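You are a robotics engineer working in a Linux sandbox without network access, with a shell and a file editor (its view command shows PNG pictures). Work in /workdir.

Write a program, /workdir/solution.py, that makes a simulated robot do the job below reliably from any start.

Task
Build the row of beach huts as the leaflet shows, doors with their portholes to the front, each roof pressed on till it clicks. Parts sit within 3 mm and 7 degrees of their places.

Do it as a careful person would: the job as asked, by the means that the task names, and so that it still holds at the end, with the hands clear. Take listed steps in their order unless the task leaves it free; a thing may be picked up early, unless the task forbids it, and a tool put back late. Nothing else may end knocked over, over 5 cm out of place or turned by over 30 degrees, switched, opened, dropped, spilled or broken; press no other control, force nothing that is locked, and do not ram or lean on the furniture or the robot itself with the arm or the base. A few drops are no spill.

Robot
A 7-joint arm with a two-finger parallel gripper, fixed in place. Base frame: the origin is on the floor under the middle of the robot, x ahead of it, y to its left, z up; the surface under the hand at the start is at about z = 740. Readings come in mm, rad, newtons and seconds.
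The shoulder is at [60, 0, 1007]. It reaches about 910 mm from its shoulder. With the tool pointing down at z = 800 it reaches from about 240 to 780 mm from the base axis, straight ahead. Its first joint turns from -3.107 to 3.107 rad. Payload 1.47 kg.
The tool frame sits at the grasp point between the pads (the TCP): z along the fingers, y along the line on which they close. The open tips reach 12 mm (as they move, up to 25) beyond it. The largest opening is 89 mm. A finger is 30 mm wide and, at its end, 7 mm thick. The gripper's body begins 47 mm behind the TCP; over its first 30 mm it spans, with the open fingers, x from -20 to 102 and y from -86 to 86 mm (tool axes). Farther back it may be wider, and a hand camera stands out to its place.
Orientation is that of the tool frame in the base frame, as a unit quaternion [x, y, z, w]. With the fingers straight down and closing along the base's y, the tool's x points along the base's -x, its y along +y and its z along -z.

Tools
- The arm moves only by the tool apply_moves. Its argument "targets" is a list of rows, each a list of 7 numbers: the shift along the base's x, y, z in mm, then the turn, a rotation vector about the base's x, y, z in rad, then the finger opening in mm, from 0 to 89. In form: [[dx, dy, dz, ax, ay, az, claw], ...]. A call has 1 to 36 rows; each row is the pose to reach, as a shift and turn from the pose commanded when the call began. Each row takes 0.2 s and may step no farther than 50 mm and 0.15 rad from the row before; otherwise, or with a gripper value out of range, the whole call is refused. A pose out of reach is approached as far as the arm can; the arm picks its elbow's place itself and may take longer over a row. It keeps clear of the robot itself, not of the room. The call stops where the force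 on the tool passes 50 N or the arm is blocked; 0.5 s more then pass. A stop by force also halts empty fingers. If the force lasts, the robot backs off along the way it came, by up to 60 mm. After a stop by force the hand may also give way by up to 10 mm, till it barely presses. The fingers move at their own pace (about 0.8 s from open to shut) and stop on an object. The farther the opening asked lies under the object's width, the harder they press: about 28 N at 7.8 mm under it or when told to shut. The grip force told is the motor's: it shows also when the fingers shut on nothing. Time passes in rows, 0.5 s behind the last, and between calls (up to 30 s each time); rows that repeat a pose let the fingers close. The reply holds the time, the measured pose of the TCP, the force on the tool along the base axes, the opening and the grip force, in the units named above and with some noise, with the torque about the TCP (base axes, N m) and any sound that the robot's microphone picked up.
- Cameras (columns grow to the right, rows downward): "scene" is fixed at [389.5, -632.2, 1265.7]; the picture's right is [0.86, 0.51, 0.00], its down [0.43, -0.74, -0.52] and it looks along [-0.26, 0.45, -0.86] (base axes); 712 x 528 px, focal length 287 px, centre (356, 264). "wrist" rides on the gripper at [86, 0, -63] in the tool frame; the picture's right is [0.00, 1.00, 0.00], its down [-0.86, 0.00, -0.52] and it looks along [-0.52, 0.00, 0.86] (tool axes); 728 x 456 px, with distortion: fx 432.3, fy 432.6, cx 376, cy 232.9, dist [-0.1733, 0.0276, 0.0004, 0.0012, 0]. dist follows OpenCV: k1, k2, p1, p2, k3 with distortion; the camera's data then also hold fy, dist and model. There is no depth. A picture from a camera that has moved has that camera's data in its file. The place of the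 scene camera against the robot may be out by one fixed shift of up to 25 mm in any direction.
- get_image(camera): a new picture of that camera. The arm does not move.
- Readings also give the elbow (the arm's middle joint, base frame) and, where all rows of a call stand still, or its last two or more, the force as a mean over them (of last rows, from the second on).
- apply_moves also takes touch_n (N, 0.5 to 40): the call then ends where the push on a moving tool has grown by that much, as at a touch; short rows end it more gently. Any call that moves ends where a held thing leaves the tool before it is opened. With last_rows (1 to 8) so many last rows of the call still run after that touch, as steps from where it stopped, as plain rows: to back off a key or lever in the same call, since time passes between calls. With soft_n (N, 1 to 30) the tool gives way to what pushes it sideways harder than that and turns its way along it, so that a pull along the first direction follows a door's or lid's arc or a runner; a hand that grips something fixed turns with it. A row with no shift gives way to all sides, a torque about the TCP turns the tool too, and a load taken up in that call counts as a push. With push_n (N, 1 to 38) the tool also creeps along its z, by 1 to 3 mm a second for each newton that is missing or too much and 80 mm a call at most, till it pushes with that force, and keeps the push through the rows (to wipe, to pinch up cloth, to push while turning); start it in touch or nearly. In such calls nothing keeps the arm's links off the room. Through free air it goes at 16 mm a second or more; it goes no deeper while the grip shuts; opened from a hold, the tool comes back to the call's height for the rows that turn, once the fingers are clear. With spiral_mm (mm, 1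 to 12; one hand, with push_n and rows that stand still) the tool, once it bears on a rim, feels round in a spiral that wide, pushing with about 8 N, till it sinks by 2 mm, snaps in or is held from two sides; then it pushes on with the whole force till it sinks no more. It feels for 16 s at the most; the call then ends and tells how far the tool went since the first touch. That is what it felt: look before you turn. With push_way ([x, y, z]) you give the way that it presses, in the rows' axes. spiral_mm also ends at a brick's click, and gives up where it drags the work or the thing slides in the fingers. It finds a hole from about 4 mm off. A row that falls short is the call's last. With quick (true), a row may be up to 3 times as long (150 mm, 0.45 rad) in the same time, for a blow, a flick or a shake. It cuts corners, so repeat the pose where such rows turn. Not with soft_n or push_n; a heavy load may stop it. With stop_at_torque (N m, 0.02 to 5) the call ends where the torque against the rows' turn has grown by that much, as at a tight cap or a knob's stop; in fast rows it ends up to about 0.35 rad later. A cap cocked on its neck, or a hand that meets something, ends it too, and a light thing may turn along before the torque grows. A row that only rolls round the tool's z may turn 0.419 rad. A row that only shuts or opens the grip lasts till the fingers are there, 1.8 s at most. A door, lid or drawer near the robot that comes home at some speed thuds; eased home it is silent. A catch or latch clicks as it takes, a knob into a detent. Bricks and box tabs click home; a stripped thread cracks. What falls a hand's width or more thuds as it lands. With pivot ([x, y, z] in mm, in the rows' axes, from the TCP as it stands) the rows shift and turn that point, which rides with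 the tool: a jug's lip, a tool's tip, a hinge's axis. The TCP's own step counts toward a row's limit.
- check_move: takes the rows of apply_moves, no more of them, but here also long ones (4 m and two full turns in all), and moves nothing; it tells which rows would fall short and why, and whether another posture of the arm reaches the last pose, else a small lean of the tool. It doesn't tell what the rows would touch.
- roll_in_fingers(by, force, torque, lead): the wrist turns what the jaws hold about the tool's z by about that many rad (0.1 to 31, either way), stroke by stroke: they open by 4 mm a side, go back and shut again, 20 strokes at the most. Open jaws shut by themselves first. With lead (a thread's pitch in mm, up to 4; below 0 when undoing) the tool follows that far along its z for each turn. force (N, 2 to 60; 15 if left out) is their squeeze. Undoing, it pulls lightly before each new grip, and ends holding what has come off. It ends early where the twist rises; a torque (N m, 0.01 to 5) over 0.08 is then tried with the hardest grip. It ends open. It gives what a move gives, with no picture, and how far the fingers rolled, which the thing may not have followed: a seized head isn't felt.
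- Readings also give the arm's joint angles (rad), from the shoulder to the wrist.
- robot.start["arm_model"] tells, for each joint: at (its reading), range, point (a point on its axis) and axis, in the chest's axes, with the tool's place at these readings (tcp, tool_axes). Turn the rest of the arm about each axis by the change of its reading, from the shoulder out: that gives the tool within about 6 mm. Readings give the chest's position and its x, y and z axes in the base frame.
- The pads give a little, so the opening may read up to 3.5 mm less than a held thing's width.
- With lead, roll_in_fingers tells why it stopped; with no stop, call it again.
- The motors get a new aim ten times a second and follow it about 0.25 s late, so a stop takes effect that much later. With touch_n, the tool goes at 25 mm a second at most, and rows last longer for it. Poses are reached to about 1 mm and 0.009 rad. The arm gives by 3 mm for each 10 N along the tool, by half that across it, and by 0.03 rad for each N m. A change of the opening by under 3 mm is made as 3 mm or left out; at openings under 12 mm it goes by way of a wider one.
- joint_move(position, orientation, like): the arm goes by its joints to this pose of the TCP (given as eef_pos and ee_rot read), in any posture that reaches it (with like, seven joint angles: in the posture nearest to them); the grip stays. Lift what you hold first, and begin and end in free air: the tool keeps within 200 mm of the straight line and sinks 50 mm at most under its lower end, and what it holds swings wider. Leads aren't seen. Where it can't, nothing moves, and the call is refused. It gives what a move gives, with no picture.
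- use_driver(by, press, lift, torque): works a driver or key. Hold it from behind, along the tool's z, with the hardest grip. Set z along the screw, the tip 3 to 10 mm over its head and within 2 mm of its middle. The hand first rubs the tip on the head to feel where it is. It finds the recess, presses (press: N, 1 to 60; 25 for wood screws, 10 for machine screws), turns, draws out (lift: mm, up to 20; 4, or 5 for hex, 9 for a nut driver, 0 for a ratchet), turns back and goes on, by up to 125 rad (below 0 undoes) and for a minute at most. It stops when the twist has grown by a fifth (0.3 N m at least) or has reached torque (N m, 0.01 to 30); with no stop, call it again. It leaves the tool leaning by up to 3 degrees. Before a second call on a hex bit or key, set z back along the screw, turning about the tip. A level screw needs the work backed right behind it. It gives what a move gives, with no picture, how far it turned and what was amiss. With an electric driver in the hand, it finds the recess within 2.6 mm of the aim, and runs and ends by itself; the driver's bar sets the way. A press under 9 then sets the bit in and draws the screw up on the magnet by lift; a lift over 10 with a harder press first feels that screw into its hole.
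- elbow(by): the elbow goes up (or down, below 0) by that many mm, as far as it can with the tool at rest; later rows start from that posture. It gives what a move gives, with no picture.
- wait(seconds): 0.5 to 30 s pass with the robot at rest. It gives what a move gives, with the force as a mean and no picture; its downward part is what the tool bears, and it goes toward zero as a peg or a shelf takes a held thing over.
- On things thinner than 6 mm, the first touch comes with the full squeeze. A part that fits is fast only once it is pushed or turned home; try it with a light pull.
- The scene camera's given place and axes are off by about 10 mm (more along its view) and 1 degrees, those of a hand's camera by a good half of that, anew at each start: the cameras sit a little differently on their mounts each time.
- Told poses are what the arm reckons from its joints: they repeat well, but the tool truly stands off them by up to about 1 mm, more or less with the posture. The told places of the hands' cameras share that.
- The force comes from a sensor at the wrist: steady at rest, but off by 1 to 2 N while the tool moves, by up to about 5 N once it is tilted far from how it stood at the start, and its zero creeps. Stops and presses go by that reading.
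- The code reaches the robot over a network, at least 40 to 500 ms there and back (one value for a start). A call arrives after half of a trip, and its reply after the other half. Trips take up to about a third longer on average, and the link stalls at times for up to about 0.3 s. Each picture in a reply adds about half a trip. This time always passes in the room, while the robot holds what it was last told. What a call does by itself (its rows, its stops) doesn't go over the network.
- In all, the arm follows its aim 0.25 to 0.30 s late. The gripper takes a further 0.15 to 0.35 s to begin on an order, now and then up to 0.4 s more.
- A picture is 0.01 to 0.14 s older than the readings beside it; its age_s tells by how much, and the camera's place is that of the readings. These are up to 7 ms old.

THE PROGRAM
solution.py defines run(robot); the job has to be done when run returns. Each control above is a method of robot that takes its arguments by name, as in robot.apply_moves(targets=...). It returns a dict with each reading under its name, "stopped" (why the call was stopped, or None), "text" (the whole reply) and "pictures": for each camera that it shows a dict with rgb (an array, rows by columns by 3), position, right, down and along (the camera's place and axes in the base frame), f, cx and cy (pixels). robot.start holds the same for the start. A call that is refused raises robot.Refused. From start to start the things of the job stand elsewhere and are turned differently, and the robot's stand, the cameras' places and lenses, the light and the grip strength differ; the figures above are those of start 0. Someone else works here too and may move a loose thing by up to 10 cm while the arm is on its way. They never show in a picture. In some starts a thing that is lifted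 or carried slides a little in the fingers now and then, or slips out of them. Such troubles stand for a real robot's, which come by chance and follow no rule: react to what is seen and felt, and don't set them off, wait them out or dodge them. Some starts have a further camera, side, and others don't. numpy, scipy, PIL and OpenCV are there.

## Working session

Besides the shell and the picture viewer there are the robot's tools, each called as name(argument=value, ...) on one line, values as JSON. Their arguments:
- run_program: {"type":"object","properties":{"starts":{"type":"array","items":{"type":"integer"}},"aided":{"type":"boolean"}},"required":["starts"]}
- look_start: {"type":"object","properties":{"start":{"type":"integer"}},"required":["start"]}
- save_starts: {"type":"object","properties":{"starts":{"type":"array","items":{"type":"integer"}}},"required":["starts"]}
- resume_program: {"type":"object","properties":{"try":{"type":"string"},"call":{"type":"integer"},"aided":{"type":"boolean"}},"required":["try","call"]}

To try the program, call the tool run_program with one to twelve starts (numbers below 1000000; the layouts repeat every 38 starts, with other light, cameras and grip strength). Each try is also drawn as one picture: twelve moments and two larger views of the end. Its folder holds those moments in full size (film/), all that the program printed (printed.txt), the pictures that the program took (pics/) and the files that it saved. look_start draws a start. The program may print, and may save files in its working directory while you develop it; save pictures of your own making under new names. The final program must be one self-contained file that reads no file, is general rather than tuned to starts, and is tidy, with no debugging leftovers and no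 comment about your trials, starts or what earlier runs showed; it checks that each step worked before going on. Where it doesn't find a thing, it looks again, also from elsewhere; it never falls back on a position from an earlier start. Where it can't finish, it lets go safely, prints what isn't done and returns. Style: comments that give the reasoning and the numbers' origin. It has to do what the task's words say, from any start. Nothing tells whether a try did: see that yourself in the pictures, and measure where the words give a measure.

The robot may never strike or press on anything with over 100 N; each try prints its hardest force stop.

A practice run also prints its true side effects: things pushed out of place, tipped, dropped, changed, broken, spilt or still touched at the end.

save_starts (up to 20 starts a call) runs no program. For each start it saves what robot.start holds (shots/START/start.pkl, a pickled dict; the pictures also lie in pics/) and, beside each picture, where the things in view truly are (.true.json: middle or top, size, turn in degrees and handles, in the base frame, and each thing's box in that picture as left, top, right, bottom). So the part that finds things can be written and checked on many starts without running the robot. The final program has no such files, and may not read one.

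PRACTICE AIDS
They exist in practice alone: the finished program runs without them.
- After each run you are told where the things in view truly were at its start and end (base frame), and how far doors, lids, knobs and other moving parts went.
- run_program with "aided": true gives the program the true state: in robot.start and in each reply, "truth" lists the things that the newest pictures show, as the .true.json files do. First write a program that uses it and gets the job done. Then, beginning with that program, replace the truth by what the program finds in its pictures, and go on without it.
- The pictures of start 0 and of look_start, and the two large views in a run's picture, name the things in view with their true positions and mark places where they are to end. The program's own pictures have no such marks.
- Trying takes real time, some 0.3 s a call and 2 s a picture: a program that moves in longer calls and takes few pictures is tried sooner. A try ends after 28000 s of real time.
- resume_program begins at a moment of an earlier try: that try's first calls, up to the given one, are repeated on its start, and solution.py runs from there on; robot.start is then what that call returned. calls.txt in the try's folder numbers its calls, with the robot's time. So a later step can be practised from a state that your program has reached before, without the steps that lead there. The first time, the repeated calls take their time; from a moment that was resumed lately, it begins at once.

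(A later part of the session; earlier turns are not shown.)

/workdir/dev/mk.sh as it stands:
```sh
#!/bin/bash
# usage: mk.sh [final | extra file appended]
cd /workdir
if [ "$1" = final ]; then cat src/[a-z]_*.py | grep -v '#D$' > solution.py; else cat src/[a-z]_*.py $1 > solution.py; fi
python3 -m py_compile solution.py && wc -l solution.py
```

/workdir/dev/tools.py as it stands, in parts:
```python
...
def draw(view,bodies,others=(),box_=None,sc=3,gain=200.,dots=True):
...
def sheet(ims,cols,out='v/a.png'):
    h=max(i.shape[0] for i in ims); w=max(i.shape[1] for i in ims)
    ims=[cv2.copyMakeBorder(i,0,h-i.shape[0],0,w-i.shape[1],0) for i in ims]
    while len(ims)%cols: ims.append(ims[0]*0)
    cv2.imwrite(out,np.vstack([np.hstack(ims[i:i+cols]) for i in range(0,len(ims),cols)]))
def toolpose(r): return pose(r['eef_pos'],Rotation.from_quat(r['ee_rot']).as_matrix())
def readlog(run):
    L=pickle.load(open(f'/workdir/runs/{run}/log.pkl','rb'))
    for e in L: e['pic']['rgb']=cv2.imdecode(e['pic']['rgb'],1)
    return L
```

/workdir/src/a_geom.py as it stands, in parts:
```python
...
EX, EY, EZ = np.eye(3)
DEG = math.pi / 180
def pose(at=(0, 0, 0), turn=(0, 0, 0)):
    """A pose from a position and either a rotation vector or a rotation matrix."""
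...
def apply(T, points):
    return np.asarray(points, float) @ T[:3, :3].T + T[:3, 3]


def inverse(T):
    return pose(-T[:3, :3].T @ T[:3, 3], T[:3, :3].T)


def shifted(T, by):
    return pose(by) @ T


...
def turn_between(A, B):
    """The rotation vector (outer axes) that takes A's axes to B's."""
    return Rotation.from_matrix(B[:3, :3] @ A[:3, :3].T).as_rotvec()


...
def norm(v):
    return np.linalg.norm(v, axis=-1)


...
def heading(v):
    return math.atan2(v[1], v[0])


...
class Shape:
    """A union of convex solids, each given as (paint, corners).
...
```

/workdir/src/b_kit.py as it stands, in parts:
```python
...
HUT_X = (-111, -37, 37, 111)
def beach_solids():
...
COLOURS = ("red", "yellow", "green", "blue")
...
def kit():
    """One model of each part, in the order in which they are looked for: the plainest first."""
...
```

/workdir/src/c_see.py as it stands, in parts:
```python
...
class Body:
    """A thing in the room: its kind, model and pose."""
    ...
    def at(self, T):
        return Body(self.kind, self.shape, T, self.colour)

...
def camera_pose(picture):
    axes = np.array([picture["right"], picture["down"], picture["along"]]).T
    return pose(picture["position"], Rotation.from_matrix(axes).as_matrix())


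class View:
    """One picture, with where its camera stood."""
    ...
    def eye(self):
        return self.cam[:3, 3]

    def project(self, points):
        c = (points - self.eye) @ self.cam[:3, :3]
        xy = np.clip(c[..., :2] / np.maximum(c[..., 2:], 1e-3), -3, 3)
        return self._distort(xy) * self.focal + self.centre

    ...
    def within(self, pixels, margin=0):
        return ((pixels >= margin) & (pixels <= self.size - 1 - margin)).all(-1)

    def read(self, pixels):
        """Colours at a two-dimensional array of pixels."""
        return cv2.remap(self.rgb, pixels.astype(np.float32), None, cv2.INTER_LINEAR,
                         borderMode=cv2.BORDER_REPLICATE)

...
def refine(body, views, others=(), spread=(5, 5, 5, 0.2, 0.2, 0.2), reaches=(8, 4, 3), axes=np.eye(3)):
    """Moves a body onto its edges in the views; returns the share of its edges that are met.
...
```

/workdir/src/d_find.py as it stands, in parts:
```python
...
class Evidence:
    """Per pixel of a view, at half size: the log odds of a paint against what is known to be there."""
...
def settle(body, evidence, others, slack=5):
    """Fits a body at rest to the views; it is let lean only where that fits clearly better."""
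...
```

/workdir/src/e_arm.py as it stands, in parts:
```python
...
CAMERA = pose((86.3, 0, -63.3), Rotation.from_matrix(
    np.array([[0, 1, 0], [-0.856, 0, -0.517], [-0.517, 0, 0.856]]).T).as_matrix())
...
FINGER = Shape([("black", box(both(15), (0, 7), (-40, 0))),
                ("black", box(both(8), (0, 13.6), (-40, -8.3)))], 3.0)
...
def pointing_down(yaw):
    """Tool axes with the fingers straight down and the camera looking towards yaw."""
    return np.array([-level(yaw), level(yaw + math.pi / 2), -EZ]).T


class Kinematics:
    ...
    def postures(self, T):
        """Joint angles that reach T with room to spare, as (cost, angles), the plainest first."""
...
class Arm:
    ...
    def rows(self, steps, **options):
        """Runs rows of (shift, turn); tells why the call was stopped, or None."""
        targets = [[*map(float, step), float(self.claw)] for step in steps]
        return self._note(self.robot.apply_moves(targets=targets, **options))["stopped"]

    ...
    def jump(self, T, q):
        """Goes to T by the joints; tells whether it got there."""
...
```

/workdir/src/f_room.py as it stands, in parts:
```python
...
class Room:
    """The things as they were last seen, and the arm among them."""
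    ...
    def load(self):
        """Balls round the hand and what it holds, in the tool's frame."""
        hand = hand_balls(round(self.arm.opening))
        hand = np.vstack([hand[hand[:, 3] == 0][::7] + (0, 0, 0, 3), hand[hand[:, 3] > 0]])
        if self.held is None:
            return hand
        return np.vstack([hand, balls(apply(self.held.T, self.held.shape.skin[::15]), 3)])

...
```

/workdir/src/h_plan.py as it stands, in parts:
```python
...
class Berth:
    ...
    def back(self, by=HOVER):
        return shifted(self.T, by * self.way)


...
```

```bash
cd /workdir
sed -e 's/stopped in row [0-9]*: the force on the tool changed by as much as was asked; the commanded pose now lies on the row.s line, as far along as the tool got None \[[^]]*\]/T/' runs/011_start20/printed.txt | cut -c1-330 | head -150
```

```text
    ! T
gauge [ 395.58 -366.62  760.2 ] [-0.8  -3.23 -3.92] [0.7  0.59 0.52 0.57 0.6 ]
tray [np.float64(0.12388700490619887), np.float64(0.47627416494682434)] 0.5229248854393077
tray [np.float64(0.551753055334765), np.float64(0.19294581029558047)] 0.5266120964763936
missing
red hut: cost 0.1 tilts 0/0 call 61
    seen [ 0.2 -0.1 -0.1] [ 0.2 -0.1 -1.2] 2.2 0.53
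    grip 51.9 52.6 [ 0.3 -0.7  0.7] [-0.2 -0.4  0.1]
    held [0.7 1.1 0.1] [-0.2 -0.2  0.1] 0.54 beach [-1.2  1.2 -0.6] 0.46 
    held [0. 0. 0.] [-0.   0.1 -0. ] 0.53 beach [ 0.2 -0.4  0.3] 0.47 
    over [-0.5 -1.7  8.8] [-0.  -0.2 -0.4]     ! T
tap 0.0 0.0 left 5.1 of 6.6 [ 0.9 -0.7  0.8] [ 0.  -1.3]
    over [-0.8  0.6  8.1] [0.2 0.2 0. ]     ! T
tap 0.8 0.0 left 5.4 of 6.6 [ 0.5 -1.5  1. ] [-0.1 -1.2]
    over [-0.6  1.3  8.1] [-0.  0.  0.]     ! T
tap 0.4 0.7 left 5.1 of 6.6 [ 1.2 -1.2  1. ] [ 0.4 -0.7]
    over [-0.3  1.4  7.7] [-0.  0.  0.]     ! T
tap -0.4 0.7 left 6.2 of 6.6 [ 0.7 -1.5  0.8] [ 0.2 -0.4]
    over [-0.6  1.6  8.1] [-0.1 -0.1  0. ]     ! T
tap -0.8 0.0 left 6.1 of 6.6 [ 0.6 -1.3  0.9] [-0.  -0.7]
    over [-0.2  1.2  8.3] [-0.   0.   0.2]     ! T
tap -0.4 -0.7 left 7.4 of 6.6 [ 0.9 -0.4  0.9] [-0.1  0.6]
    over [-0.4  0.1  8.6] [-0.1 -0.1  0. ]     ! T
tap 0.4 -0.7 left 6.6 of 6.6 [ 0.2 -0.8  0.4] [-1.  -0.3]
    over [0.7 0.6 8.8] [-0.  0.  0.]     ! T
tap 1.6 0.0 left 7.7 of 6.6 [ 0.5 -0.4  1.2] [0.7 0.3]
    over [0.3 0.2 8. ] [-0.  0.  0.] tap 1.3 0.9 left 1.4 of 6.6 [ 0.3 -0.4  1.1] [ 0.3 -0.2]
    ! T
    in: left 1.3 [ 0.9 -0.4  1.3]
    seen [ 0.7  1.8 -0.5] [-0.  -0.1  0. ] 2.3 0.50
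    sits [-0.7  0.7  0.8] [0. 0. 0.]
yellow hut: cost 0.5 tilts 0/0 call 98
    seen [ 0.1 -0.3 -0.3] [ 0.1 -0.1 -0.2] 1.7 0.52
    grip 51.9 52.6 [ 0.4 -0.4  0.8] [0.3 0.6 0.3]
    held [ 0.8  1.1 -0.5] [-0.2 -0.3 -0. ] 0.54 beach [ 0.1  0.  -0. ] 0.46 
    held [ 0.  -0.  -0.1] [-0. -0.  0.] 0.53 beach [-0.1  0.   0. ] 0.50 
    over [-0.3 -2.1  9.4] [-0.1  0.  -0.1]     ! T
tap 0.0 0.0 left 5.5 of 6.6 [ 1.1 -2.4  1.2] [-0.2 -1.3]
    over [-0.2  0.2  8.9] [0.2 0.1 0.4]     ! T
tap 0.8 0.0 left 5.7 of 6.6 [ 0.4 -1.   0.3] [-0.3 -0.6]
    over [-0.3  1.6  8.5] [ 0.2  0.1 -0.1]     ! T
tap 0.4 0.7 left 5.8 of 6.6 [ 0.9 -1.3  0.4] [ 0.3 -0.6]
    over [-0.1  1.7  8. ] [-0.2 -0.6 -0. ]     ! T
tap -0.4 0.7 left 5.9 of 6.6 [ 1.5 -2.3  1.3] [ 0.4 -0.9]
    over [-0.7  2.5  8. ] [ 0.2  0.1 -0.1]     ! T
tap -0.8 0.0 left 7.5 of 6.6 [ 0.3 -0.2  0.9] [0.  0.3]
    over [-0.2  0.8  8.5] [0.1 0.1 0.4]     ! T
tap -0.4 -0.7 left 7.7 of 6.6 [0.4 0.1 0.9] [0.1 0.9]
    over [0.1 0.2 8.4] [ 0.2 -0.4 -0. ]     ! T
tap 0.4 -0.7 left 2.9 of 6.6 [ 1.2 -1.6 -0.7] [-0.3 -1.4]
    in: left 1.8 [ 0.5 -2.6  3.8]
    seen [ 0.8  1.4 -1.2] [0.2 0.  0. ] 2.0 0.47
    sits [-0.7  0.8  0.6] [-0.2 -0.   0. ]
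green hut: cost 0.5 tilts 0/0 call 131
    seen [-0.2 -0.2 -0.5] [ 0.   0.  -0.3] 2.3 0.52
    grip 51.9 52.6 [-0.1 -0.5  0.6] [ 0.2 -0.4  0.2]
    held [ 1.   1.1 -0.5] [-0.1 -0.2  0.2] 0.54 beach [-0.2 -0.3 -0.6] 0.53 
    held [ 0.1  0.  -0.1] [-0. -0. -0.] 0.54 beach [-0.2  0.1  0.3] 0.52 
    over [-0.4 -1.3  8.5] [ 0.  -0.3  0.3]     ! T
tap 0.0 0.0 left 4.4 of 6.6 [ 0.9 -1.8 -0.4] [-0.2 -1.4]
    over [-0.5  0.1  9.8] [ 0.1  0.4 -0. ]     ! T
tap 0.8 0.0 left 5.8 of 6.6 [ 0.8 -1.   1.4] [ 0.3 -0.7]
    over [-0.7  1.4  8.1] [ 0.2 -0.2 -0. ]     ! T
tap 0.4 0.7 left 5.9 of 6.6 [ 1.  -2.2  0.7] [ 0.6 -0.2]
    over [-0.9  1.3  7.8] [ 0.2  0.3 -0. ]     ! T
tap -0.4 0.7 left 7.8 of 6.6 [ 0.3 -0.5  0.8] [-0.6  0.8]
    over [ 0.4 -0.5  8.8] [-0.3  0.2 -0. ]     ! T
tap -0.8 0.0 left 6.4 of 6.6 [ 1.1 -1.9  0.9] [ 0.4 -1.2]
    over [-1.3  1.2  8.6] [-0.1  0.2 -0. ]     ! T
tap -0.4 -0.7 left 7.9 of 6.6 [ 0.2 -0.4  0.6] [-1.   0.4]
    over [0.3 0.8 8.2] [ 0.4  0.4 -0. ]     ! T
tap 0.4 -0.7 left 6.5 of 6.6 [-1.5 -1.   1.2] [-0.3 -0.9]
    over [1.4 1.5 9. ] [-0.1 -0.   0.5]     ! T
tap 1.6 0.0 left 7.8 of 6.6 [ 0.1 -0.1  0.8] [1.  0.9]
    over [ 0.1 -0.3  8.9] [-0.1 -0.  -0.1] tap 1.3 0.9 left 1.9 of 6.6 [ 0.3 -0.6  1.7] [ 0.3 -0.4]
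    ! T
    in: left 1.9 [ 0.3 -0.7  1.4]
    seen [ 0.6  1.7 -0.7] [-0.   0.1  0.2] 2.3 0.50
    sits [-0.5  0.6  1.3] [-0.1  0.   0.1]
blue hut: cost 0.5 tilts 0/0 call 168
    seen [ 0.1 -0.1 -0.7] [ 0.1  0.  -0.8] 2.2 0.50
    grip 51.9 52.6 [ 0.  -0.2  0.4] [-0.3  0.5 -0.2]
    held [ 0.9  0.9 -1. ] [ 0.1 -0.1  0.5] 0.54 beach [ 1.   0.5 -0. ] 0.55 
    held [ 0.1 -0.1 -0.1] [ 0.  -0.1  0.2] 0.53 beach [-0.4 -0.1  0.1] 0.59 
    over [ 0.1 -1.2  8.7] [-0.   0.2 -0.2]     ! T
tap 0.0 0.0 left 6.1 of 6.6 [ 0.4 -0.7  0.7] [-0.1 -1.3]
    over [-0.7  0.6  8.5] [ 0.2 -0.4  0.3]     ! T
tap 0.8 0.0 left 7.1 of 6.6 [-0.2 -0.6  1.4] [-0.9  0.5]
    over [0.5 0.1 8.2] [0.2 0.4 0. ]     ! T
tap 0.4 0.7 left 6.3 of 6.6 [ 0.3 -0.7  1. ] [ 0.5 -0.4]
    over [-1.1  0.7  8.7] [ 0.1 -0.3  0. ]     ! T
tap -0.4 0.7 left 6.8 of 6.6 [ 0.4 -1.   0.9] [ 1.1 -0.3]
    over [-1.5  0.8  8.6] [ 0.1 -0.1  0. ]     ! T
tap -0.8 0.0 left 7.7 of 6.6 [-0.1 -0.1  0.8] [-0.9  0.2]
    over [-0.4 -0.5  8.4] [-0.   0.2  0. ]     ! T
tap -0.4 -0.7 left 7.7 of 6.6 [ 0.  -0.3  1. ] [0.3 0.1]
    over [-0.1 -0.2  8.3] [-0.   0.2  0. ]     ! T
tap 0.4 -0.7 left 6.5 of 6.6 [-0.8 -1.1  1.1] [-0.4 -0.9]
    over [0.3 0.7 8.9] [ 0.  -0.5  0.1]     ! T
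tap 1.6 0.0 left 7.8 of 6.6 [ 0.1 -0.1  1. ] [0.7 1. ]
    over [-0.2 -0.5  8.6] [0.5 0.  0.1]     ! T
tap 1.3 0.9 left 2.2 of 6.6 [ 0.4 -0.9  1. ] [-0.2 -0.3]
    ! T
    in: left 2.2 [-0.1 -0.3  1.9]
    seen [ 0.7  1.4 -1.3] [0.1 0.1 0.8] 2.6 0.53
    sits [-0.  1.  1.] [-0.2  0.   0.6]
yellow door on the red hut: cost 0.6 tilts 0/0 call 205
    seen [-0.   0.1 -0.2] [ 0.  -0.   0.1] 2.2 0.62
    grip 4.8 5.0 [0.4 0.1 0.9] [-0.5  0.  -0.5]
    held [-0.4  1.2 -0.2] [-0.1  1.2 -0.1] 0.61 beach [ 0.3 -0.5 -0. ] 0.62 host [-0.3  0.8  0. ] 0.50
    held [ 0.1  0.1 -0.1] [-0.   0.  -0.2] 0.66 beach [-0.1 -0.1  0.2] 0.60 host [ 0.1 -0.1  0. ] 0.49
    over [ 0.3 -1.2 37.8] [ 0.   0.3 -0.3]     ! T
tap 0.0 0.0 left 35.7 of 36.0 [0.1 0.1 0.6] [-0.2 -1. ]
    over [-0.6 -0.4 37.8] [ 0.1 -0.3 -0.1] tap 0.8 0.0 left 30.5 of 36.0 [ 0.3 -0.3  0.4] [0.7 0.2]
    in: left -0.0 [ 0.8 -1.2  0.5]
    seen [-2.5 -0.7 -0.9] [ 0.  -0.  -0.2] 2.7 0.75
    sits [ 1.6 -0.1 -0.9] [-0.3  0.1 -0.3]
blue door on the yellow hut: cost 0.6 tilts 0/0 call 230
    seen [ 0.2  0.2 -0.5] [ 0. -0. -0.] 2.3 0.65
    grip 4.8 5.0 [0.  0.  0.7] [-0.6 -0.1  0.2]
    held [-0.4  1.1 -0.3] [-0.1  0.2  0.1] 0.55 beach [ 0.8 -0.   0.3] 0.61 host [-0.8  0.7  0. ] 0.45
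    held [-0.6  0.  -0.2] [-0.1  0.4  0.1] 0.60 beach [0.1 0.2 0.1] 0.60 host [-0.   0.   0.1] 0.46
    over [ 0.6 -1.9 38.9] [ 0.3 -0.2 -0.1] tap 0.0 0.0 left 30.0 of 36.0 [ 0.7 -0.9  0.9] [-0.6 -0.3]
    in: left -1.0 [ 0.5 -0.8  0.5]
    seen [-0.2  0.6  0. ] [ 0.   0.  -0.7] 2.7 0.57
    sits [ 0.1  0.7 -1. ] [-0.4 -0.1 -0.4]
red door on the green hut: cost 0.7 tilts 0/0 call 253
    seen [0. 0. 0.] [0.  0.  0.5] 2.4 0.55
    grip 4.8 5.0 [-0.4 -0.2  0.7] [ 0.7 -0.2  0.1]
    held [0.2 1.3 0. ] [ 0.2  0.5 -0.4] 0.71 beach [-0.1  0.  -0.3] 0.60 host [-1.2  0.2 -0.1] 0.42
    held [ 0.1  0.1 -0. ] [ 0.   0.1 -0.2] 0.70 beach [ 0.1 -0.  -0. ] 0.59 host [ 0.   0.2 -0. ] 0.43
    over [ 0.9 -2.  38.6] [0.  0.2 0.1] tap 0.0 0.0 left 29.7 of 36.0 [-0.4 -0.3  0.9] [0.1 0.4]
    in: left 0.9 [ 0.6 -2.6  2. ]
    seen [-0.1 -0.2 -2.5] [ 1.  -3.7 -0.3] 3.0 0.85
    sits [-1.1  1.1 -1.5] [ 0.8 -3.6 -0.2]
green door on the blue hut: cost 0.5 tilts 0/0 call 276
    seen [-0.   0.3  0.3] [-0.1 -0.  -0.2] 2.5 0.65
    grip 4.8 5.0 [-0.2 -0.1  0.5] [ 0.3 -0.1 -0.7]
    held [-0.6  1.3 -0.1] [-0.1  0.6 -0.2] 0.55 beach [ 0.1 -0.3  0. ] 0.58 host [-0.8  0.6 -0.1] 0.44
    held [-0.3  0.2 -0. ] [-0.  -0.4 -0.4] 0.58 beach [-0.4 -0.1  0.1] 0.58 host [0.  0.1 0. ] 0.46
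    over [ 1.1 -2.6 38.8] [-0.1  0.1 -0.1] tap 0.0 0.0 left 29.7 of 36.0 [-0.2 -0.5  0.3] [0.4 0.3]
    in: left 0.5 [ 0.8 -2.8  0.9]
    seen [ 0.6  0.5 -0.2] [ 0.  -0.   0.7] 2.4 0.64
    sits [-1.3  0.3  0.3] [-0.1 -0.1  0.7]
roof on the red hut: cost 0.1 tilts 0/0 call 299
    seen [ 0.6 -0.5  0.2] [-0.   0.   0.1] 0.3 0.44
    grip 56.7 57.0 [-0.4 -0.3  0.3] [0.7 0.2 0.8]
    held [-0.9  0.   0.7] [-0.  -1.3  0.1] 0.46 beach [-0.6  0.6 -0.1] 0.48 host [-0.5  0.1 -0. ] 0.53
    held [-0.2 -0.   0.1] [0. 0. 0.] 0.47 beach [ 0.1 -0.1  0.3] 0.49 host [ 0.2  0.1 -0. ] 0.57
    over [-0.5  0.6  8.7] [0.  0.4 0. ]     ! T
```

```bash
cd /workdir && cat > dev/vw.py <<'E'
exec(open('/workdir/dev/tools.py').read())
BEACH=Body('beach',Shape(beach_solids(),4)); KIT=kit()
def model(k,c=''): return [m for m in KIT if m.kind==k and m.colour==c][0]
def views(run):
    import glob
    out=[]
    for jpg,d,bl,T,*rest in pickle.load(open(glob.glob(f'/workdir/runs/{run}*/views.pkl')[0],'rb')):
        v=View.__new__(View); v.__dict__.update(d); v.rgb=cv2.imdecode(jpg,1).astype(np.float32); v.blinds=[Body('finger',FINGER,t) for t in bl]; v.tool=T; v.rest=rest; out.append(v)
    return out
E
export OMP_NUM_THREADS=1 OPENBLAS_NUM_THREADS=1; cat > /tmp/g.py <<'E'
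exec(open('/workdir/dev/vw.py').read())
V=views('011_start20'); print(len(V))
B0=pose((481,-346.5,760),-146*DEG*EZ); B=BEACH.at(B0); print(refine(B,V[3:8],spread=(5,5,.1,.001,.001,.05),reaches=(12,6,3,3)),B.T[:3,3])
ims=[]
for i in range(23,43):
    v=V[i]; k=(i-23)%5; n=(i-23)//5
    if k<2: continue
    huts=[model('hut',c).at(B.T@pose((x,40.15,0))) for x,c in zip(HUT_X,COLOURS)]
    h=huts[n]; 
    if k<4: h.T=shifted(h.T,(0,0,v.tool[2,3]+(-V[23+5*n+3].tool[2,3]+11.6)))
    b=BEACH.at(B.T); m=refine(b,[v],huts[:n+1],(5,5,5,.05,.05,.05),(8,4,3,3)); D=inverse(B.T)@b.T
    h0=h.at(h.T); mh=refine(h,[v],huts[:n],(5,5,5,.05,.05,.05),(8,4,3,3)); E=inverse(b.T@pose((HUT_X[n],40.15,0)))@h.T
    print(i,n,k,f'{m:.2f}',D[:3,3],turn_between(np.eye(4),D)*1000,'| hut',f'{mh:.2f}',E[:3,3],turn_between(np.eye(4),E)*1000,'| tool',apply(inverse(v.tool),h.middle))
    if n==1 and k>2: ims.append(draw(v,[b,h]+v.blinds,box_=(0,0,728,456),sc=1.4))
sheet(ims,1)
E
python3 /tmp/g.py
```

```text
77
0.5844208096687968 [ 481.   -345.74  760.17]
25 0 2 0.46 [ 0.33 -1.54 -0.45] [ 1.96 -2.31  2.19] | hut 0.53 [-0.57  1.02 35.9 ] [-7.9   2.81  0.92] | tool [ 0.38  1.1  23.12]
26 0 3 0.48 [ 0.31 -0.95 -0.04] [ 3.3  -2.53  1.98] | hut 0.52 [ 0.29 -0.08 11.27] [-6.79 -2.12  1.31] | tool [ 0.41  1.1  23.12]
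27 0 4 0.50 [ 0.24 -1.14 -0.16] [ 2.71 -1.4   1.29] | hut 0.49 [-0.5   0.77  0.69] [-2.14  1.06  0.33] | tool [ 0.63  1.21 68.77]
30 1 2 0.46 [ 0.21 -0.92  0.05] [ 4.28 -0.21  0.96] | hut 0.53 [ 0.6  -0.69 34.97] [-16.32  -6.56  -2.54] | tool [ 1.02  1.08 22.59]
31 1 3 0.49 [ 0.18 -0.94  0.12] [ 3.45  0.63 -0.52] | hut 0.52 [-0.19 -0.81 11.31] [-4.85 -1.41 -1.29] | tool [ 1.03  1.07 22.57]
32 1 4 0.50 [ 0.25 -1.01 -0.25] [ 5.37 -1.29  0.71] | hut 0.46 [-0.47  0.46  0.5 ] [-6.32  0.25  0.02] | tool [ 2.04  2.59 65.69]
35 2 2 0.51 [ 0.69 -1.   -0.77] [ 0.54 -0.31  0.7 ] | hut 0.53 [-1.47  0.82 37.63] [-3.01 -3.42  3.12] | tool [ 0.59  1.06 22.39]
36 2 3 0.52 [ 1.16 -1.48 -0.85] [-4.87 -1.42  0.34] | hut 0.53 [-0.19  0.36 12.02] [ 2.65 -2.44 -5.39] | tool [ 0.62  1.07 22.38]
37 2 4 0.52 [ 0.1  -1.16  0.05] [ 4.23  0.87 -0.84] | hut 0.49 [0.27 0.59 0.62] [-3.69 -2.84  2.42] | tool [ 1.    0.65 67.2 ]
40 3 2 0.55 [-0.17 -1.04 -0.55] [-0.63  2.39 -2.03] | hut 0.54 [-0.79  0.3  38.94] [ -4.35   4.58 -11.3 ] | tool [ 1.46  0.82 21.46]
41 3 3 0.58 [ 0.28 -1.41 -0.76] [-4.88  0.87 -0.82] | hut 0.52 [ 0.2   0.15 12.58] [ 2.11 -1.86 -4.15] | tool [ 1.48  0.81 21.48]
42 3 4 0.56 [-0.42 -0.99 -0.4 ] [ 1.62  0.98 -1.14] | hut 0.51 [0.5  0.93 1.02] [-0.78 -2.79 10.49] | tool [ 1.42  1.14 67.41]
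```

View /workdir/v/a.png

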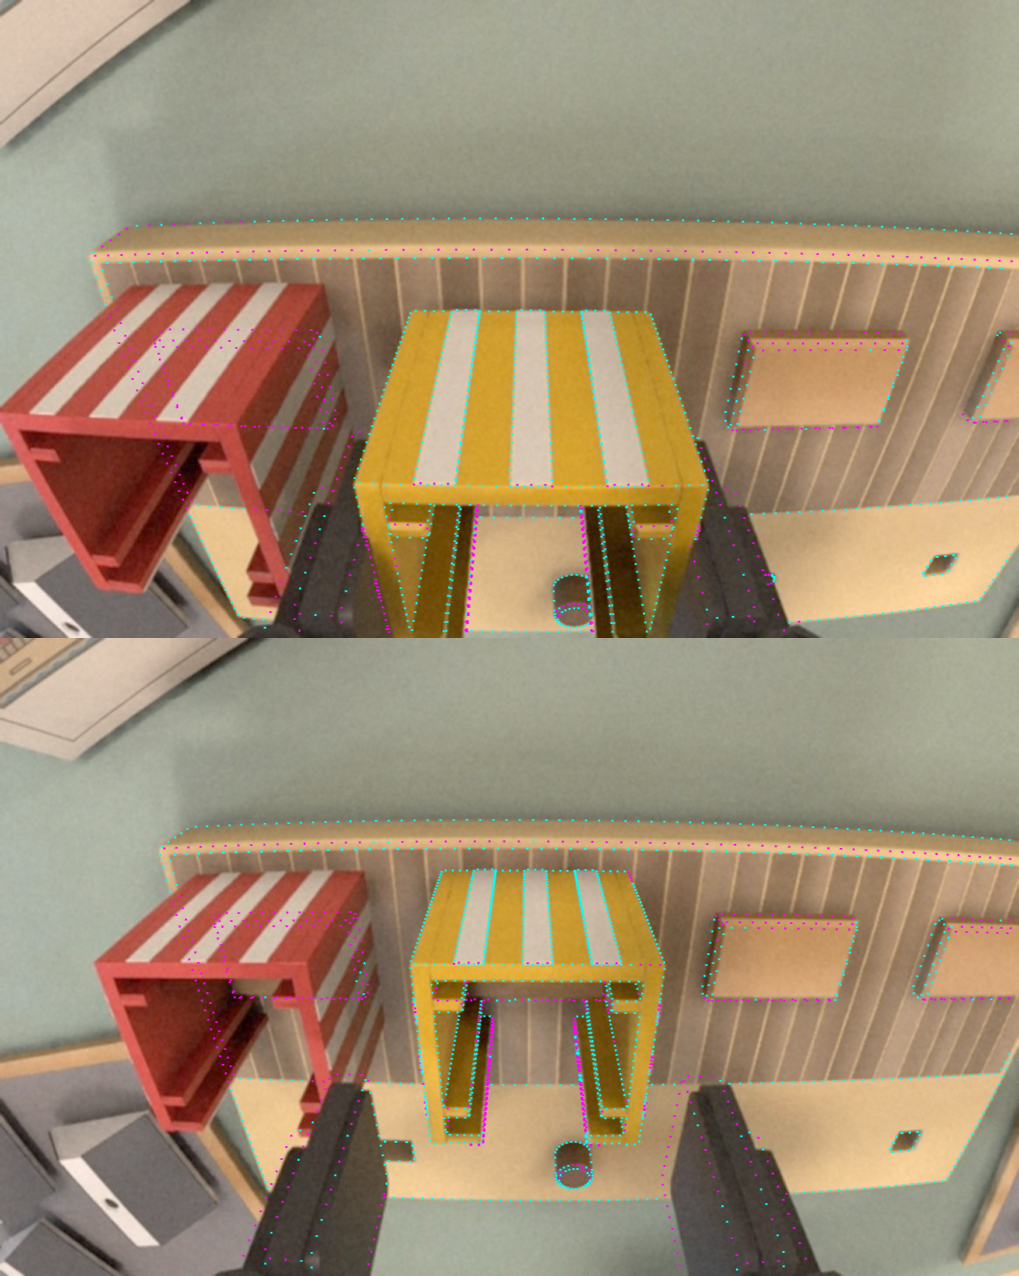

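```bash
cd /workdir && export OMP_NUM_THREADS=1 OPENBLAS_NUM_THREADS=1; cat > /tmp/g.py <<'E'
exec(open('/workdir/dev/tools.py').read())
for s in (20,8):
    st=pickle.load(open(f'shots/{s}/start.pkl','rb')); C0=inverse(toolpose(st))@camera_pose(st['pictures']['wrist']); print('start',C0[:3,3],turn_between(CAMERA,C0)*1000, st['eef_pos'],st['ee_rot'])
    for e in readlog(f'010_start{s}')[:11]:
        T=toolpose(e['last']); P=camera_pose(e['pic']); C=inverse(T)@P
        print('  tool',C[:3,3],turn_between(CAMERA,C)*1000,' world',P[:3,3]-apply(T,C0[:3,3]),round(heading(T[:3,0])/DEG))
print(e['last']['text'])
E
python3 /tmp/g.py
```

```text
start [ 86.07   0.93 -63.77] [-0.01  0.92  0.62] [441.5, -140.2, 1030.3] [0.0, 1.0, 0.001, 0.001]
  tool [ 86.54   1.03 -63.67] [-1.99 -0.19  0.12]  world [-0.34  0.27 -0.22] 155
  tool [ 87.    -0.01 -64.13] [-1.32 -0.14  1.49]  world [-1.16  0.72 -0.06] 105
  tool [ 86.5    0.22 -63.51] [1.08 0.64 1.8 ]  world [-0.75  0.36 -0.26] 95
  tool [ 86.54   0.17 -64.36] [-2.61  0.71  3.33]  world [-0.59  0.66  0.59] 73
  tool [ 86.45  -1.   -63.65] [-0.44  0.8  -0.67]  world [-0.06  1.96 -0.12] 13
  tool [ 85.54  -0.23 -63.32] [ 0.71 -1.6   0.87]  world [ 0.68  1.08 -0.45] -57
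  tool [ 85.42   0.45 -63.61] [-0.67  1.01 -0.95]  world [ 0.78  0.23 -0.16] -127
  tool [ 86.59   0.68 -63.6 ] [ 0.22  0.22 -0.32]  world [-0.57 -0.08 -0.17] 163
  tool [ 87.16   1.06 -63.08] [0.11 0.13 2.17]  world [-0.91  0.6  -0.69] 153
  tool [ 85.52  -0.07 -63.51] [ 1.66 -0.55  0.45]  world [ 0.97  0.6  -0.27] -87
  tool [ 86.72  -0.71 -63.35] [-0.37  1.26  1.41]  world [-0.35  1.73 -0.42] 33
start [ 86.6   0.5 -63.3] [ 1.23 -0.72  0.03] [408.6, -230.5, 1054.7] [0.0, 1.0, 0.0, 0.0]
  tool [ 86.9    0.57 -63.55] [ 0.03  0.57 -0.11]  world [-0.27  0.24  0.16] 150
  tool [ 86.97   0.51 -63.83] [-0.71 -1.53 -0.26]  world [-0.23  0.51  0.33] 115
  tool [ 87.24   0.39 -63.38] [ 0.04  0.53 -0.65]  world [-0.27  0.59  0.07] 105
  tool [ 87.25   0.62 -62.89] [-0.05  0.43  1.45]  world [ 0.19  0.63 -0.41] 83
  tool [ 86.63  -0.97 -63.23] [ 0.97 -1.07 -0.42]  world [-0.54  1.37 -0.07] 23
  tool [ 85.97  -0.46 -63.07] [-0.34 -1.4  -1.59]  world [ 0.27  1.11 -0.23] -47
  tool [ 85.45   0.34 -63.15] [-0.58 -0.59 -2.19]  world [ 0.66  0.95 -0.15] -117
  tool [ 86.54   0.74 -63.23] [ 0.64 -1.33  0.23]  world [ 0.09  0.24 -0.07] 173
  tool [ 86.42   0.92 -63.14] [ 0.64 -0.28 -1.3 ]  world [ 0.3   0.35 -0.16] 163
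  tool [ 85.81  -0.02 -63.28] [ 0.16  0.57 -0.7 ]  world [ 0.34  0.87 -0.19] -77
  tool [ 87.13  -0.67 -63.23] [-1.26  0.03  0.95]  world [-0.41  1.22 -0.06] 43
clock: 50.7
eef_pos: [210.4, -561.5, 964.0]
ee_rot: [0.93, 0.367, -0.001, -0.002]
force: [0.1, 0.0, -0.2]
moment: [-0.01, 0.03, -0.01]
gripper_width: 88.8
grip_force: 0.1
joint angles: [-1.311, 0.384, 0.002, 1.546, -0.003, 1.215, -2.058]
elbow: [101.0, -153.0, 1259.0]
joints allow a turn about the tool's z of: [5.585, -1.047]
chest position: [0.1, 0.2, 1006.9]
chest axes: [[1.0, 0.0, 0.0], [0.0, 1.0, -0.0001], [0.0, 0.0001, 1.0]]
```

```bash
cd /workdir && export OMP_NUM_THREADS=1 OPENBLAS_NUM_THREADS=1
python3 - <<'E'
exec(open('/workdir/dev/tools.py').read())
C=[]
for s in range(38):
    st=pickle.load(open(f'shots/{s}/start.pkl','rb')); C0=inverse(toolpose(st))@camera_pose(st['pictures']['wrist']); C.append(np.r_[C0[:3,3],turn_between(CAMERA,C0)*1000])
C=np.array(C); print(C.mean(0),C.min(0),C.max(0))
E
cat > /tmp/x.py <<'E'

def run(robot):
    np.set_printoptions(precision=2, suppress=True)
    room=Room(robot); arm=room.arm; f=open('o.txt','w')
    T=pose((520,-330,900),pointing_down(2.1)); arm.jump(T,arm.kinematics.postures(T)[0][1]); robot.wait(seconds=1); arm.rows(np.zeros((2,6)))
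    C=arm.T[:3,3].copy()
    def go(d,n=1,hold=0,**o):
        nonlocal C
        d=np.array(d,float); arm.rows([np.r_[d*min(1,(i+1)/n),0,0,0] for i in range(n+hold)],**o); C=C+d
        e=arm.T[:3,3]-C; fo=arm.force; r=turn_between(T,arm.T)*1000; arm.rows(np.zeros((2,6))); print(d,n,hold,o,'e',e,'later',arm.T[:3,3]-C,r.round(),fo,file=f)
    for d in ((0,0,-8),(0,0,8),(0,0,-8),(0.8,0,8),(0,0,-8),(0,0.8,8),(0,0,-8)): go(d,12 if d[2]<0 else 1,**({'touch_n':3} if d[2]<0 else {}))
    for d in ((0.5,0,0),(0.5,0,0),(0.5,0,0),(-.5,0,0),(-.5,0,0),(-.5,0,0),(0,.5,0),(0,.5,0),(0,-.5,0),(0,-.5,0),(0,0,0),(0,0,0),(0,0,25),(0,0,-25),(0,0,-2),(0,0,-2),(30,0,0),(-30,0,0),(0,30,0),(0,-30,0)): go(d)
    f.close()
E
dev/mk.sh /tmp/x.py
```

```text
[ 86.37  -0.08 -63.42   0.1   -0.17  -0.05] [ 85.4   -1.   -63.8   -1.71  -2.25  -2.36] [ 87.     1.   -63.     2.06   2.11   2.42]
1904 solution.py
```

run_program(starts=[20])

```text
start 20: the program ran to its end; ended at 78 s after 57 calls; force stops 0; side effects: none; picture: runs/012_start20/film.png
truly, at the start (base frame, mm): model beach middle [481.0, -347.0, 756.0], turned -146.0 degrees; red beach hut middle [570.0, -118.0, 774.0], turned -134.0 degrees; yellow hut door middle [293.0, -477.0, 775.0], turned -135.0 degrees; yellow beach hut middle [630.0, 69.0, 774.0], turned -134.0 degrees; blue hut door middle [336.0, -520.0, 775.0], turned -135.0 degrees; finial middle [167.0, -477.0, 768.0], turned 171.0 degrees; green beach hut middle [507.0, -57.0, 774.0], turned -134.0 degrees; red hut door middle [244.0, -527.0, 775.0], turned -135.0 degrees; finial middle [237.0, -489.0, 768.0], turned -35.0 degrees; blue beach hut middle [569.0, 6.0, 774.0], turned -134.0 degrees; green hut door middle [286.0, -569.0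, 775.0], turned -135.0 degrees; finial middle [195.0, -438.0, 768.0], turned 51.0 degrees; rowing boat middle [191.0, -396.0, 764.0], turned -135.0 degrees; gull post middle [182.0, -659.0, 776.0], turned 135.0 degrees; parasol middle [106.0, -559.0, 778.0], turned 43.0 degrees; lifebuoy middle [125.0, -373.0, 745.0], turned 2.0 degrees
truly, at the end (base frame, mm): model beach middle [481.0, -347.0, 756.0], turned -146.0 degrees; red beach hut middle [570.0, -118.0, 774.0], turned -134.0 degrees; yellow hut door middle [293.0, -477.0, 775.0], turned -135.0 degrees; yellow beach hut middle [630.0, 69.0, 774.0], turned -134.0 degrees; blue hut door middle [336.0, -520.0, 775.0], turned -135.0 degrees; finial middle [167.0, -477.0, 768.0], turned 171.0 degrees; green beach hut middle [507.0, -57.0, 774.0], turned -134.0 degrees; red hut door middle [244.0, -527.0, 775.0], turned -135.0 degrees; finial middle [237.0, -489.0, 768.0], turned -35.0 degrees; blue beach hut middle [569.0, 6.0, 774.0], turned -134.0 degrees; green hut door middle [286.0, -569.0, 775.0], turned -135.0 degrees; finial middle [195.0, -438.0, 768.0], turned 51.0 degrees; rowing boat middle [191.0, -396.0, 764.0], turned -135.0 degrees; gull post middle [182.0, -659.0, 776.0], turned 135.0 degrees; parasol middle [106.0, -559.0, 778.0], turned 43.0 degrees; lifebuoy middle [125.0, -373.0, 745.0], turned 2.0 degrees
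```

```bash
cd /workdir && cat $(ls -d runs/* | tail -1)/o.txt
```

```text
[ 0.  0. -8.] 12 0 {'touch_n': 3} e [0.  0.  0.7] later [0.1 0.  0.9] [-3.  2. -1.] [ 0.3 -0.1  0.1]
[0. 0. 8.] 1 0 {} e [-0.2  0.1  0.1] later [-0.2  0.1  0. ] [-3.  2. -1.] [ 0.5 -0.1  0.4]
[ 0.  0. -8.] 12 0 {'touch_n': 3} e [ 0.2 -0.3  0.7] later [ 0.2 -0.3  0.9] [-3.  2. -1.] [0.3 0.2 0. ]
[0.8 0.  8. ] 1 0 {} e [ 0.1 -0.1  0.5] later [0.3 0.1 0.7] [-3.  2. -1.] [ 0.2 -0.1  0.5]
[ 0.  0. -8.] 12 0 {'touch_n': 3} e [-0.1 -0.2  0. ] later [ 0.  -0.2  0.3] [-3.  2. -1.] [0.1 0.3 0. ]
[0.  0.8 8. ] 1 0 {} e [-0.2 -0.8  0.7] later [-0.2 -0.5  0.4] [-3.  2. -1.] [ 0.3 -0.1  0.3]
[ 0.  0. -8.] 12 0 {'touch_n': 3} e [ 0.1 -0.7  0.9] later [ 0.1 -0.7  1.1] [-3.  2. -1.] [0.2 0.  0.5]
[0.5 0.  0. ] 1 0 {} e [-0.4 -0.7  1.1] later [-0.4 -0.7  1.1] [-3.  2. -1.] [ 0.2 -0.1  0.5]
[0.5 0.  0. ] 1 0 {} e [ 0.1 -0.3  0.2] later [ 0.  -0.4  0.2] [-3.  2. -1.] [ 0.1 -0.2  0.4]
[0.5 0.  0. ] 1 0 {} e [-0.5 -0.3  0.2] later [-0.5 -0.3  0.2] [-3.  2. -1.] [ 0.1 -0.2  0.4]
[-0.5  0.   0. ] 1 0 {} e [ 0.  -0.3  0.2] later [ 0.  -0.3  0.2] [-3.  2. -1.] [ 0.1 -0.2  0.4]
[-0.5  0.   0. ] 1 0 {} e [ 0.5 -0.4  0.2] later [ 0.5 -0.3  0.2] [-3.  2. -1.] [ 0.  -0.1  0.4]
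[-0.5  0.   0. ] 1 0 {} e [-0.1 -0.9  0.1] later [ 0.  -0.8  0.1] [-3.  2. -1.] [ 0.3 -0.2  0.2]
[0.  0.5 0. ] 1 0 {} e [-0.1 -0.3  0.3] later [-0.2 -0.4  0.2] [-3.  2. -1.] [0.1 0.  0.1]
[0.  0.5 0. ] 1 0 {} e [-0.2 -0.9  0.2] later [-0.2 -0.9  0.2] [-3.  2. -1.] [0.  0.1 0.1]
[ 0.  -0.5  0. ] 1 0 {} e [-0.2 -0.4  0.2] later [-0.2 -0.4  0.2] [-3.  2. -1.] [0.  0.1 0.1]
[ 0.  -0.5  0. ] 1 0 {} e [-0.2  0.1  0.2] later [-0.2  0.1  0.2] [-3.  2. -1.] [ 0.1 -0.1  0.1]
[0. 0. 0.] 1 0 {} e [-0.2  0.1  0.2] later [-0.2  0.1  0.2] [-3.  2. -1.] [ 0.  -0.1  0.1]
[0. 0. 0.] 1 0 {} e [-0.2  0.1  0.2] later [-0.2  0.1  0.2] [-3.  2. -1.] [ 0.1 -0.2  0. ]
[ 0.  0. 25.] 1 0 {} e [-0.5  0.3 -0.5] later [ 0.1 -0.5  0.1] [-2.  1. -1.] [-0.3  0.3  0.3]
[  0.   0. -25.] 1 0 {} e [-0.3 -0.1  0.3] later [-0.2 -0.1  0.6] [ 2. -1. -1.] [ 0.  -0.2  0.2]
[ 0.  0. -2.] 1 0 {} e [-0.3 -0.2  0.4] later [-0.2 -0.2  0.6] [ 2. -1. -1.] [-0.2 -0.3  0.4]
[ 0.  0. -2.] 1 0 {} e [-0.5 -0.4  0.3] later [-0.4 -0.5  0.6] [ 2. -1. -1.] [ 0.2 -0.2  0. ]
[30.  0.  0.] 1 0 {} e [ 0.  -0.5  0.4] later [-0.2 -0.6  0.8] [ 2. -1. -1.] [-0.1 -0.2  0.2]
[-30.   0.   0.] 1 0 {} e [-0.1 -0.3  1.1] later [ 0.1 -0.2  0.7] [-1. -2. -1.] [0.1 0.3 0.4]
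[ 0. 30.  0.] 1 0 {} e [-0.3 -0.2  0.8] later [-0.5 -0.4  0.3] [-1. -2.  2.] [0.2 0.1 0.5]
[  0. -30.   0.] 1 0 {} e [-0.6 -0.5  0.6] later [-0.5 -0.1  0.7] [ 2. -1. -1.] [0.2 0.  0. ]
```

```bash
cd /workdir && export OMP_NUM_THREADS=1 OPENBLAS_NUM_THREADS=1
cat > /tmp/g.py <<'E'
exec(open('/workdir/dev/vw.py').read())
V=views('011_start20'); ims=[]
d=model('door','red').at(pose((244,-527,750),-135*DEG*EZ))
for i,v in enumerate(V[:60]):
    if i>7 and v.within(v.project(d.middle),30) and (i<23 or i in(53,54)):
        e=[Evidence(v)]; a=settle(d,e,[]); b=settle(d.at(d.T@pose(turn=math.pi*EZ)),e,[]); print(i,round(norm(v.eye-d.middle)),f'{a.likeness:.2f} {a.met:.2f} | {b.likeness:.2f} {b.met:.2f}')
        ims.append(draw(v,[a],sc=170))
sheet(ims,6)
E
python3 /tmp/g.py
```

```text
8 308 2.22 0.56 | 2.01 0.38
9 291 2.60 0.56 | 2.40 0.64
10 344 2.02 0.37 | 2.07 0.49
11 444 2.08 0.52 | 1.80 0.57
12 295 2.40 0.45 | 2.35 0.55
13 339 2.56 0.59 | 2.44 0.67
53 195 2.23 0.57 | 1.65 0.61
54 174 2.47 0.48 | 2.47 0.48
```

View /workdir/v/a.png

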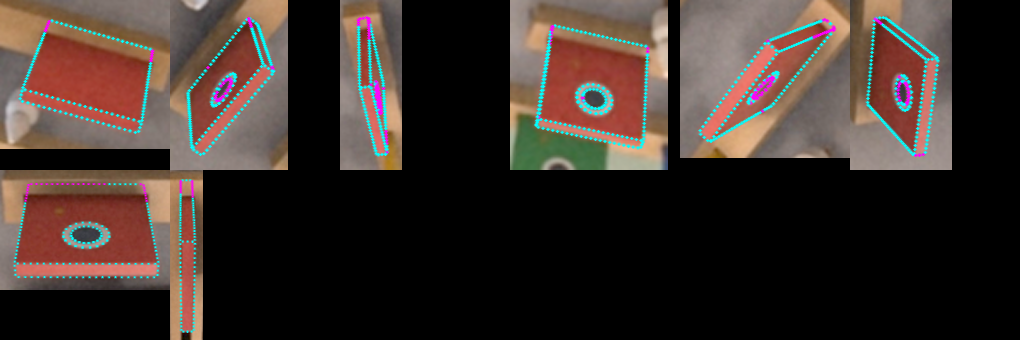

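```bash
cd /workdir && grep -n -B4 -A16 pressed runs/011_start20/printed.txt | sed -e 's/stopped in row [0-9]*: the force on the tool changed by as much as was asked; the commanded pose now lies on the row.s line, as far along as the tool got None \[[^]]*\]/T/' | grep -v -e joint -e chest -e elbow -e ee_rot| cut -c1-260 | head -40; grep -i -e click -e sound runs/011_start20/calls.txt | head; python3 -c "
import pickle; print(list(pickle.load(open('shots/0/start.pkl','rb'))))"
```

```text
155-tap 0.4 0.7 left 4.6 of 7.0 [ 0.1 -0.6  1.4] [ 1.  -0.3]
156-    over [-0.3  0.9  9.6] [-0.5  0.1  0. ]     ! T
157-tap -0.4 0.7 left 2.8 of 7.0 [ 0.1 -0.5  0.8] [-0.1  0.1]
158-    in: left 1.7 [ 1.  -1.4  4.3]
159:    pressed [  2.17   0.03 -13.5 ] clock: 700.6
160-eef_pos: [597.7, -316.6, 823.4]
162-force: [-4.3, 4.3, 21.8]
163-mean force: [-4.9, 3.31, 19.43]
164-moment: [0.15, 0.06, 0.01]
165-gripper_width: 56.7
166-grip_force: 27.3
172-heard: snap
173-    seen [-2.3 -4.7  4.5] [-7.4 -1.  -7.2] 1.3 0.11
174-    sits [  2.1  -1.2 -13.9] [ 0.1 -0.5  0.3]
175-roof on the yellow hut: cost 0.0 tilts 0/0 call 328
--
194-    over [-0.2  0.6  8.1] [-0.2  0.1 -0.2]     ! T
195-tap 1.6 0.0 left 3.9 of 7.0 [-0.2 -0.1  1.3] [-0.2 -0.3]
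196-    ! T
197-    in: left 4.0 [-0.9  0.2  2.8]
198:    pressed [  0.13  -1.04 -10.66] clock: 770.2
199-eef_pos: [535.8, -358.9, 823.3]
201-force: [-7.2, 6.2, 21.4]
202-mean force: [-6.81, 4.93, 19.22]
203-moment: [0.21, 0.09, 0.05]
204-gripper_width: 56.7
205-grip_force: 26.5
211-heard: snap
212-    seen [-1.  -2.6  4.5] [-0.4 -3.9 -1.6] 1.3 0.10
213-    sits [ -0.2  -0.9 -10.9] [ 0.1 -0.5  0.2]
214-roof on the green hut: cost 0.1 tilts 0/0 call 365
['stopped', 'text', 'clock', 'eef_pos', 'ee_rot', 'force', 'moment', 'gripper_width', 'grip_force', 'joint angles', 'elbow', 'chest position', 'chest axes', 'pictures', 'arm_model']
```

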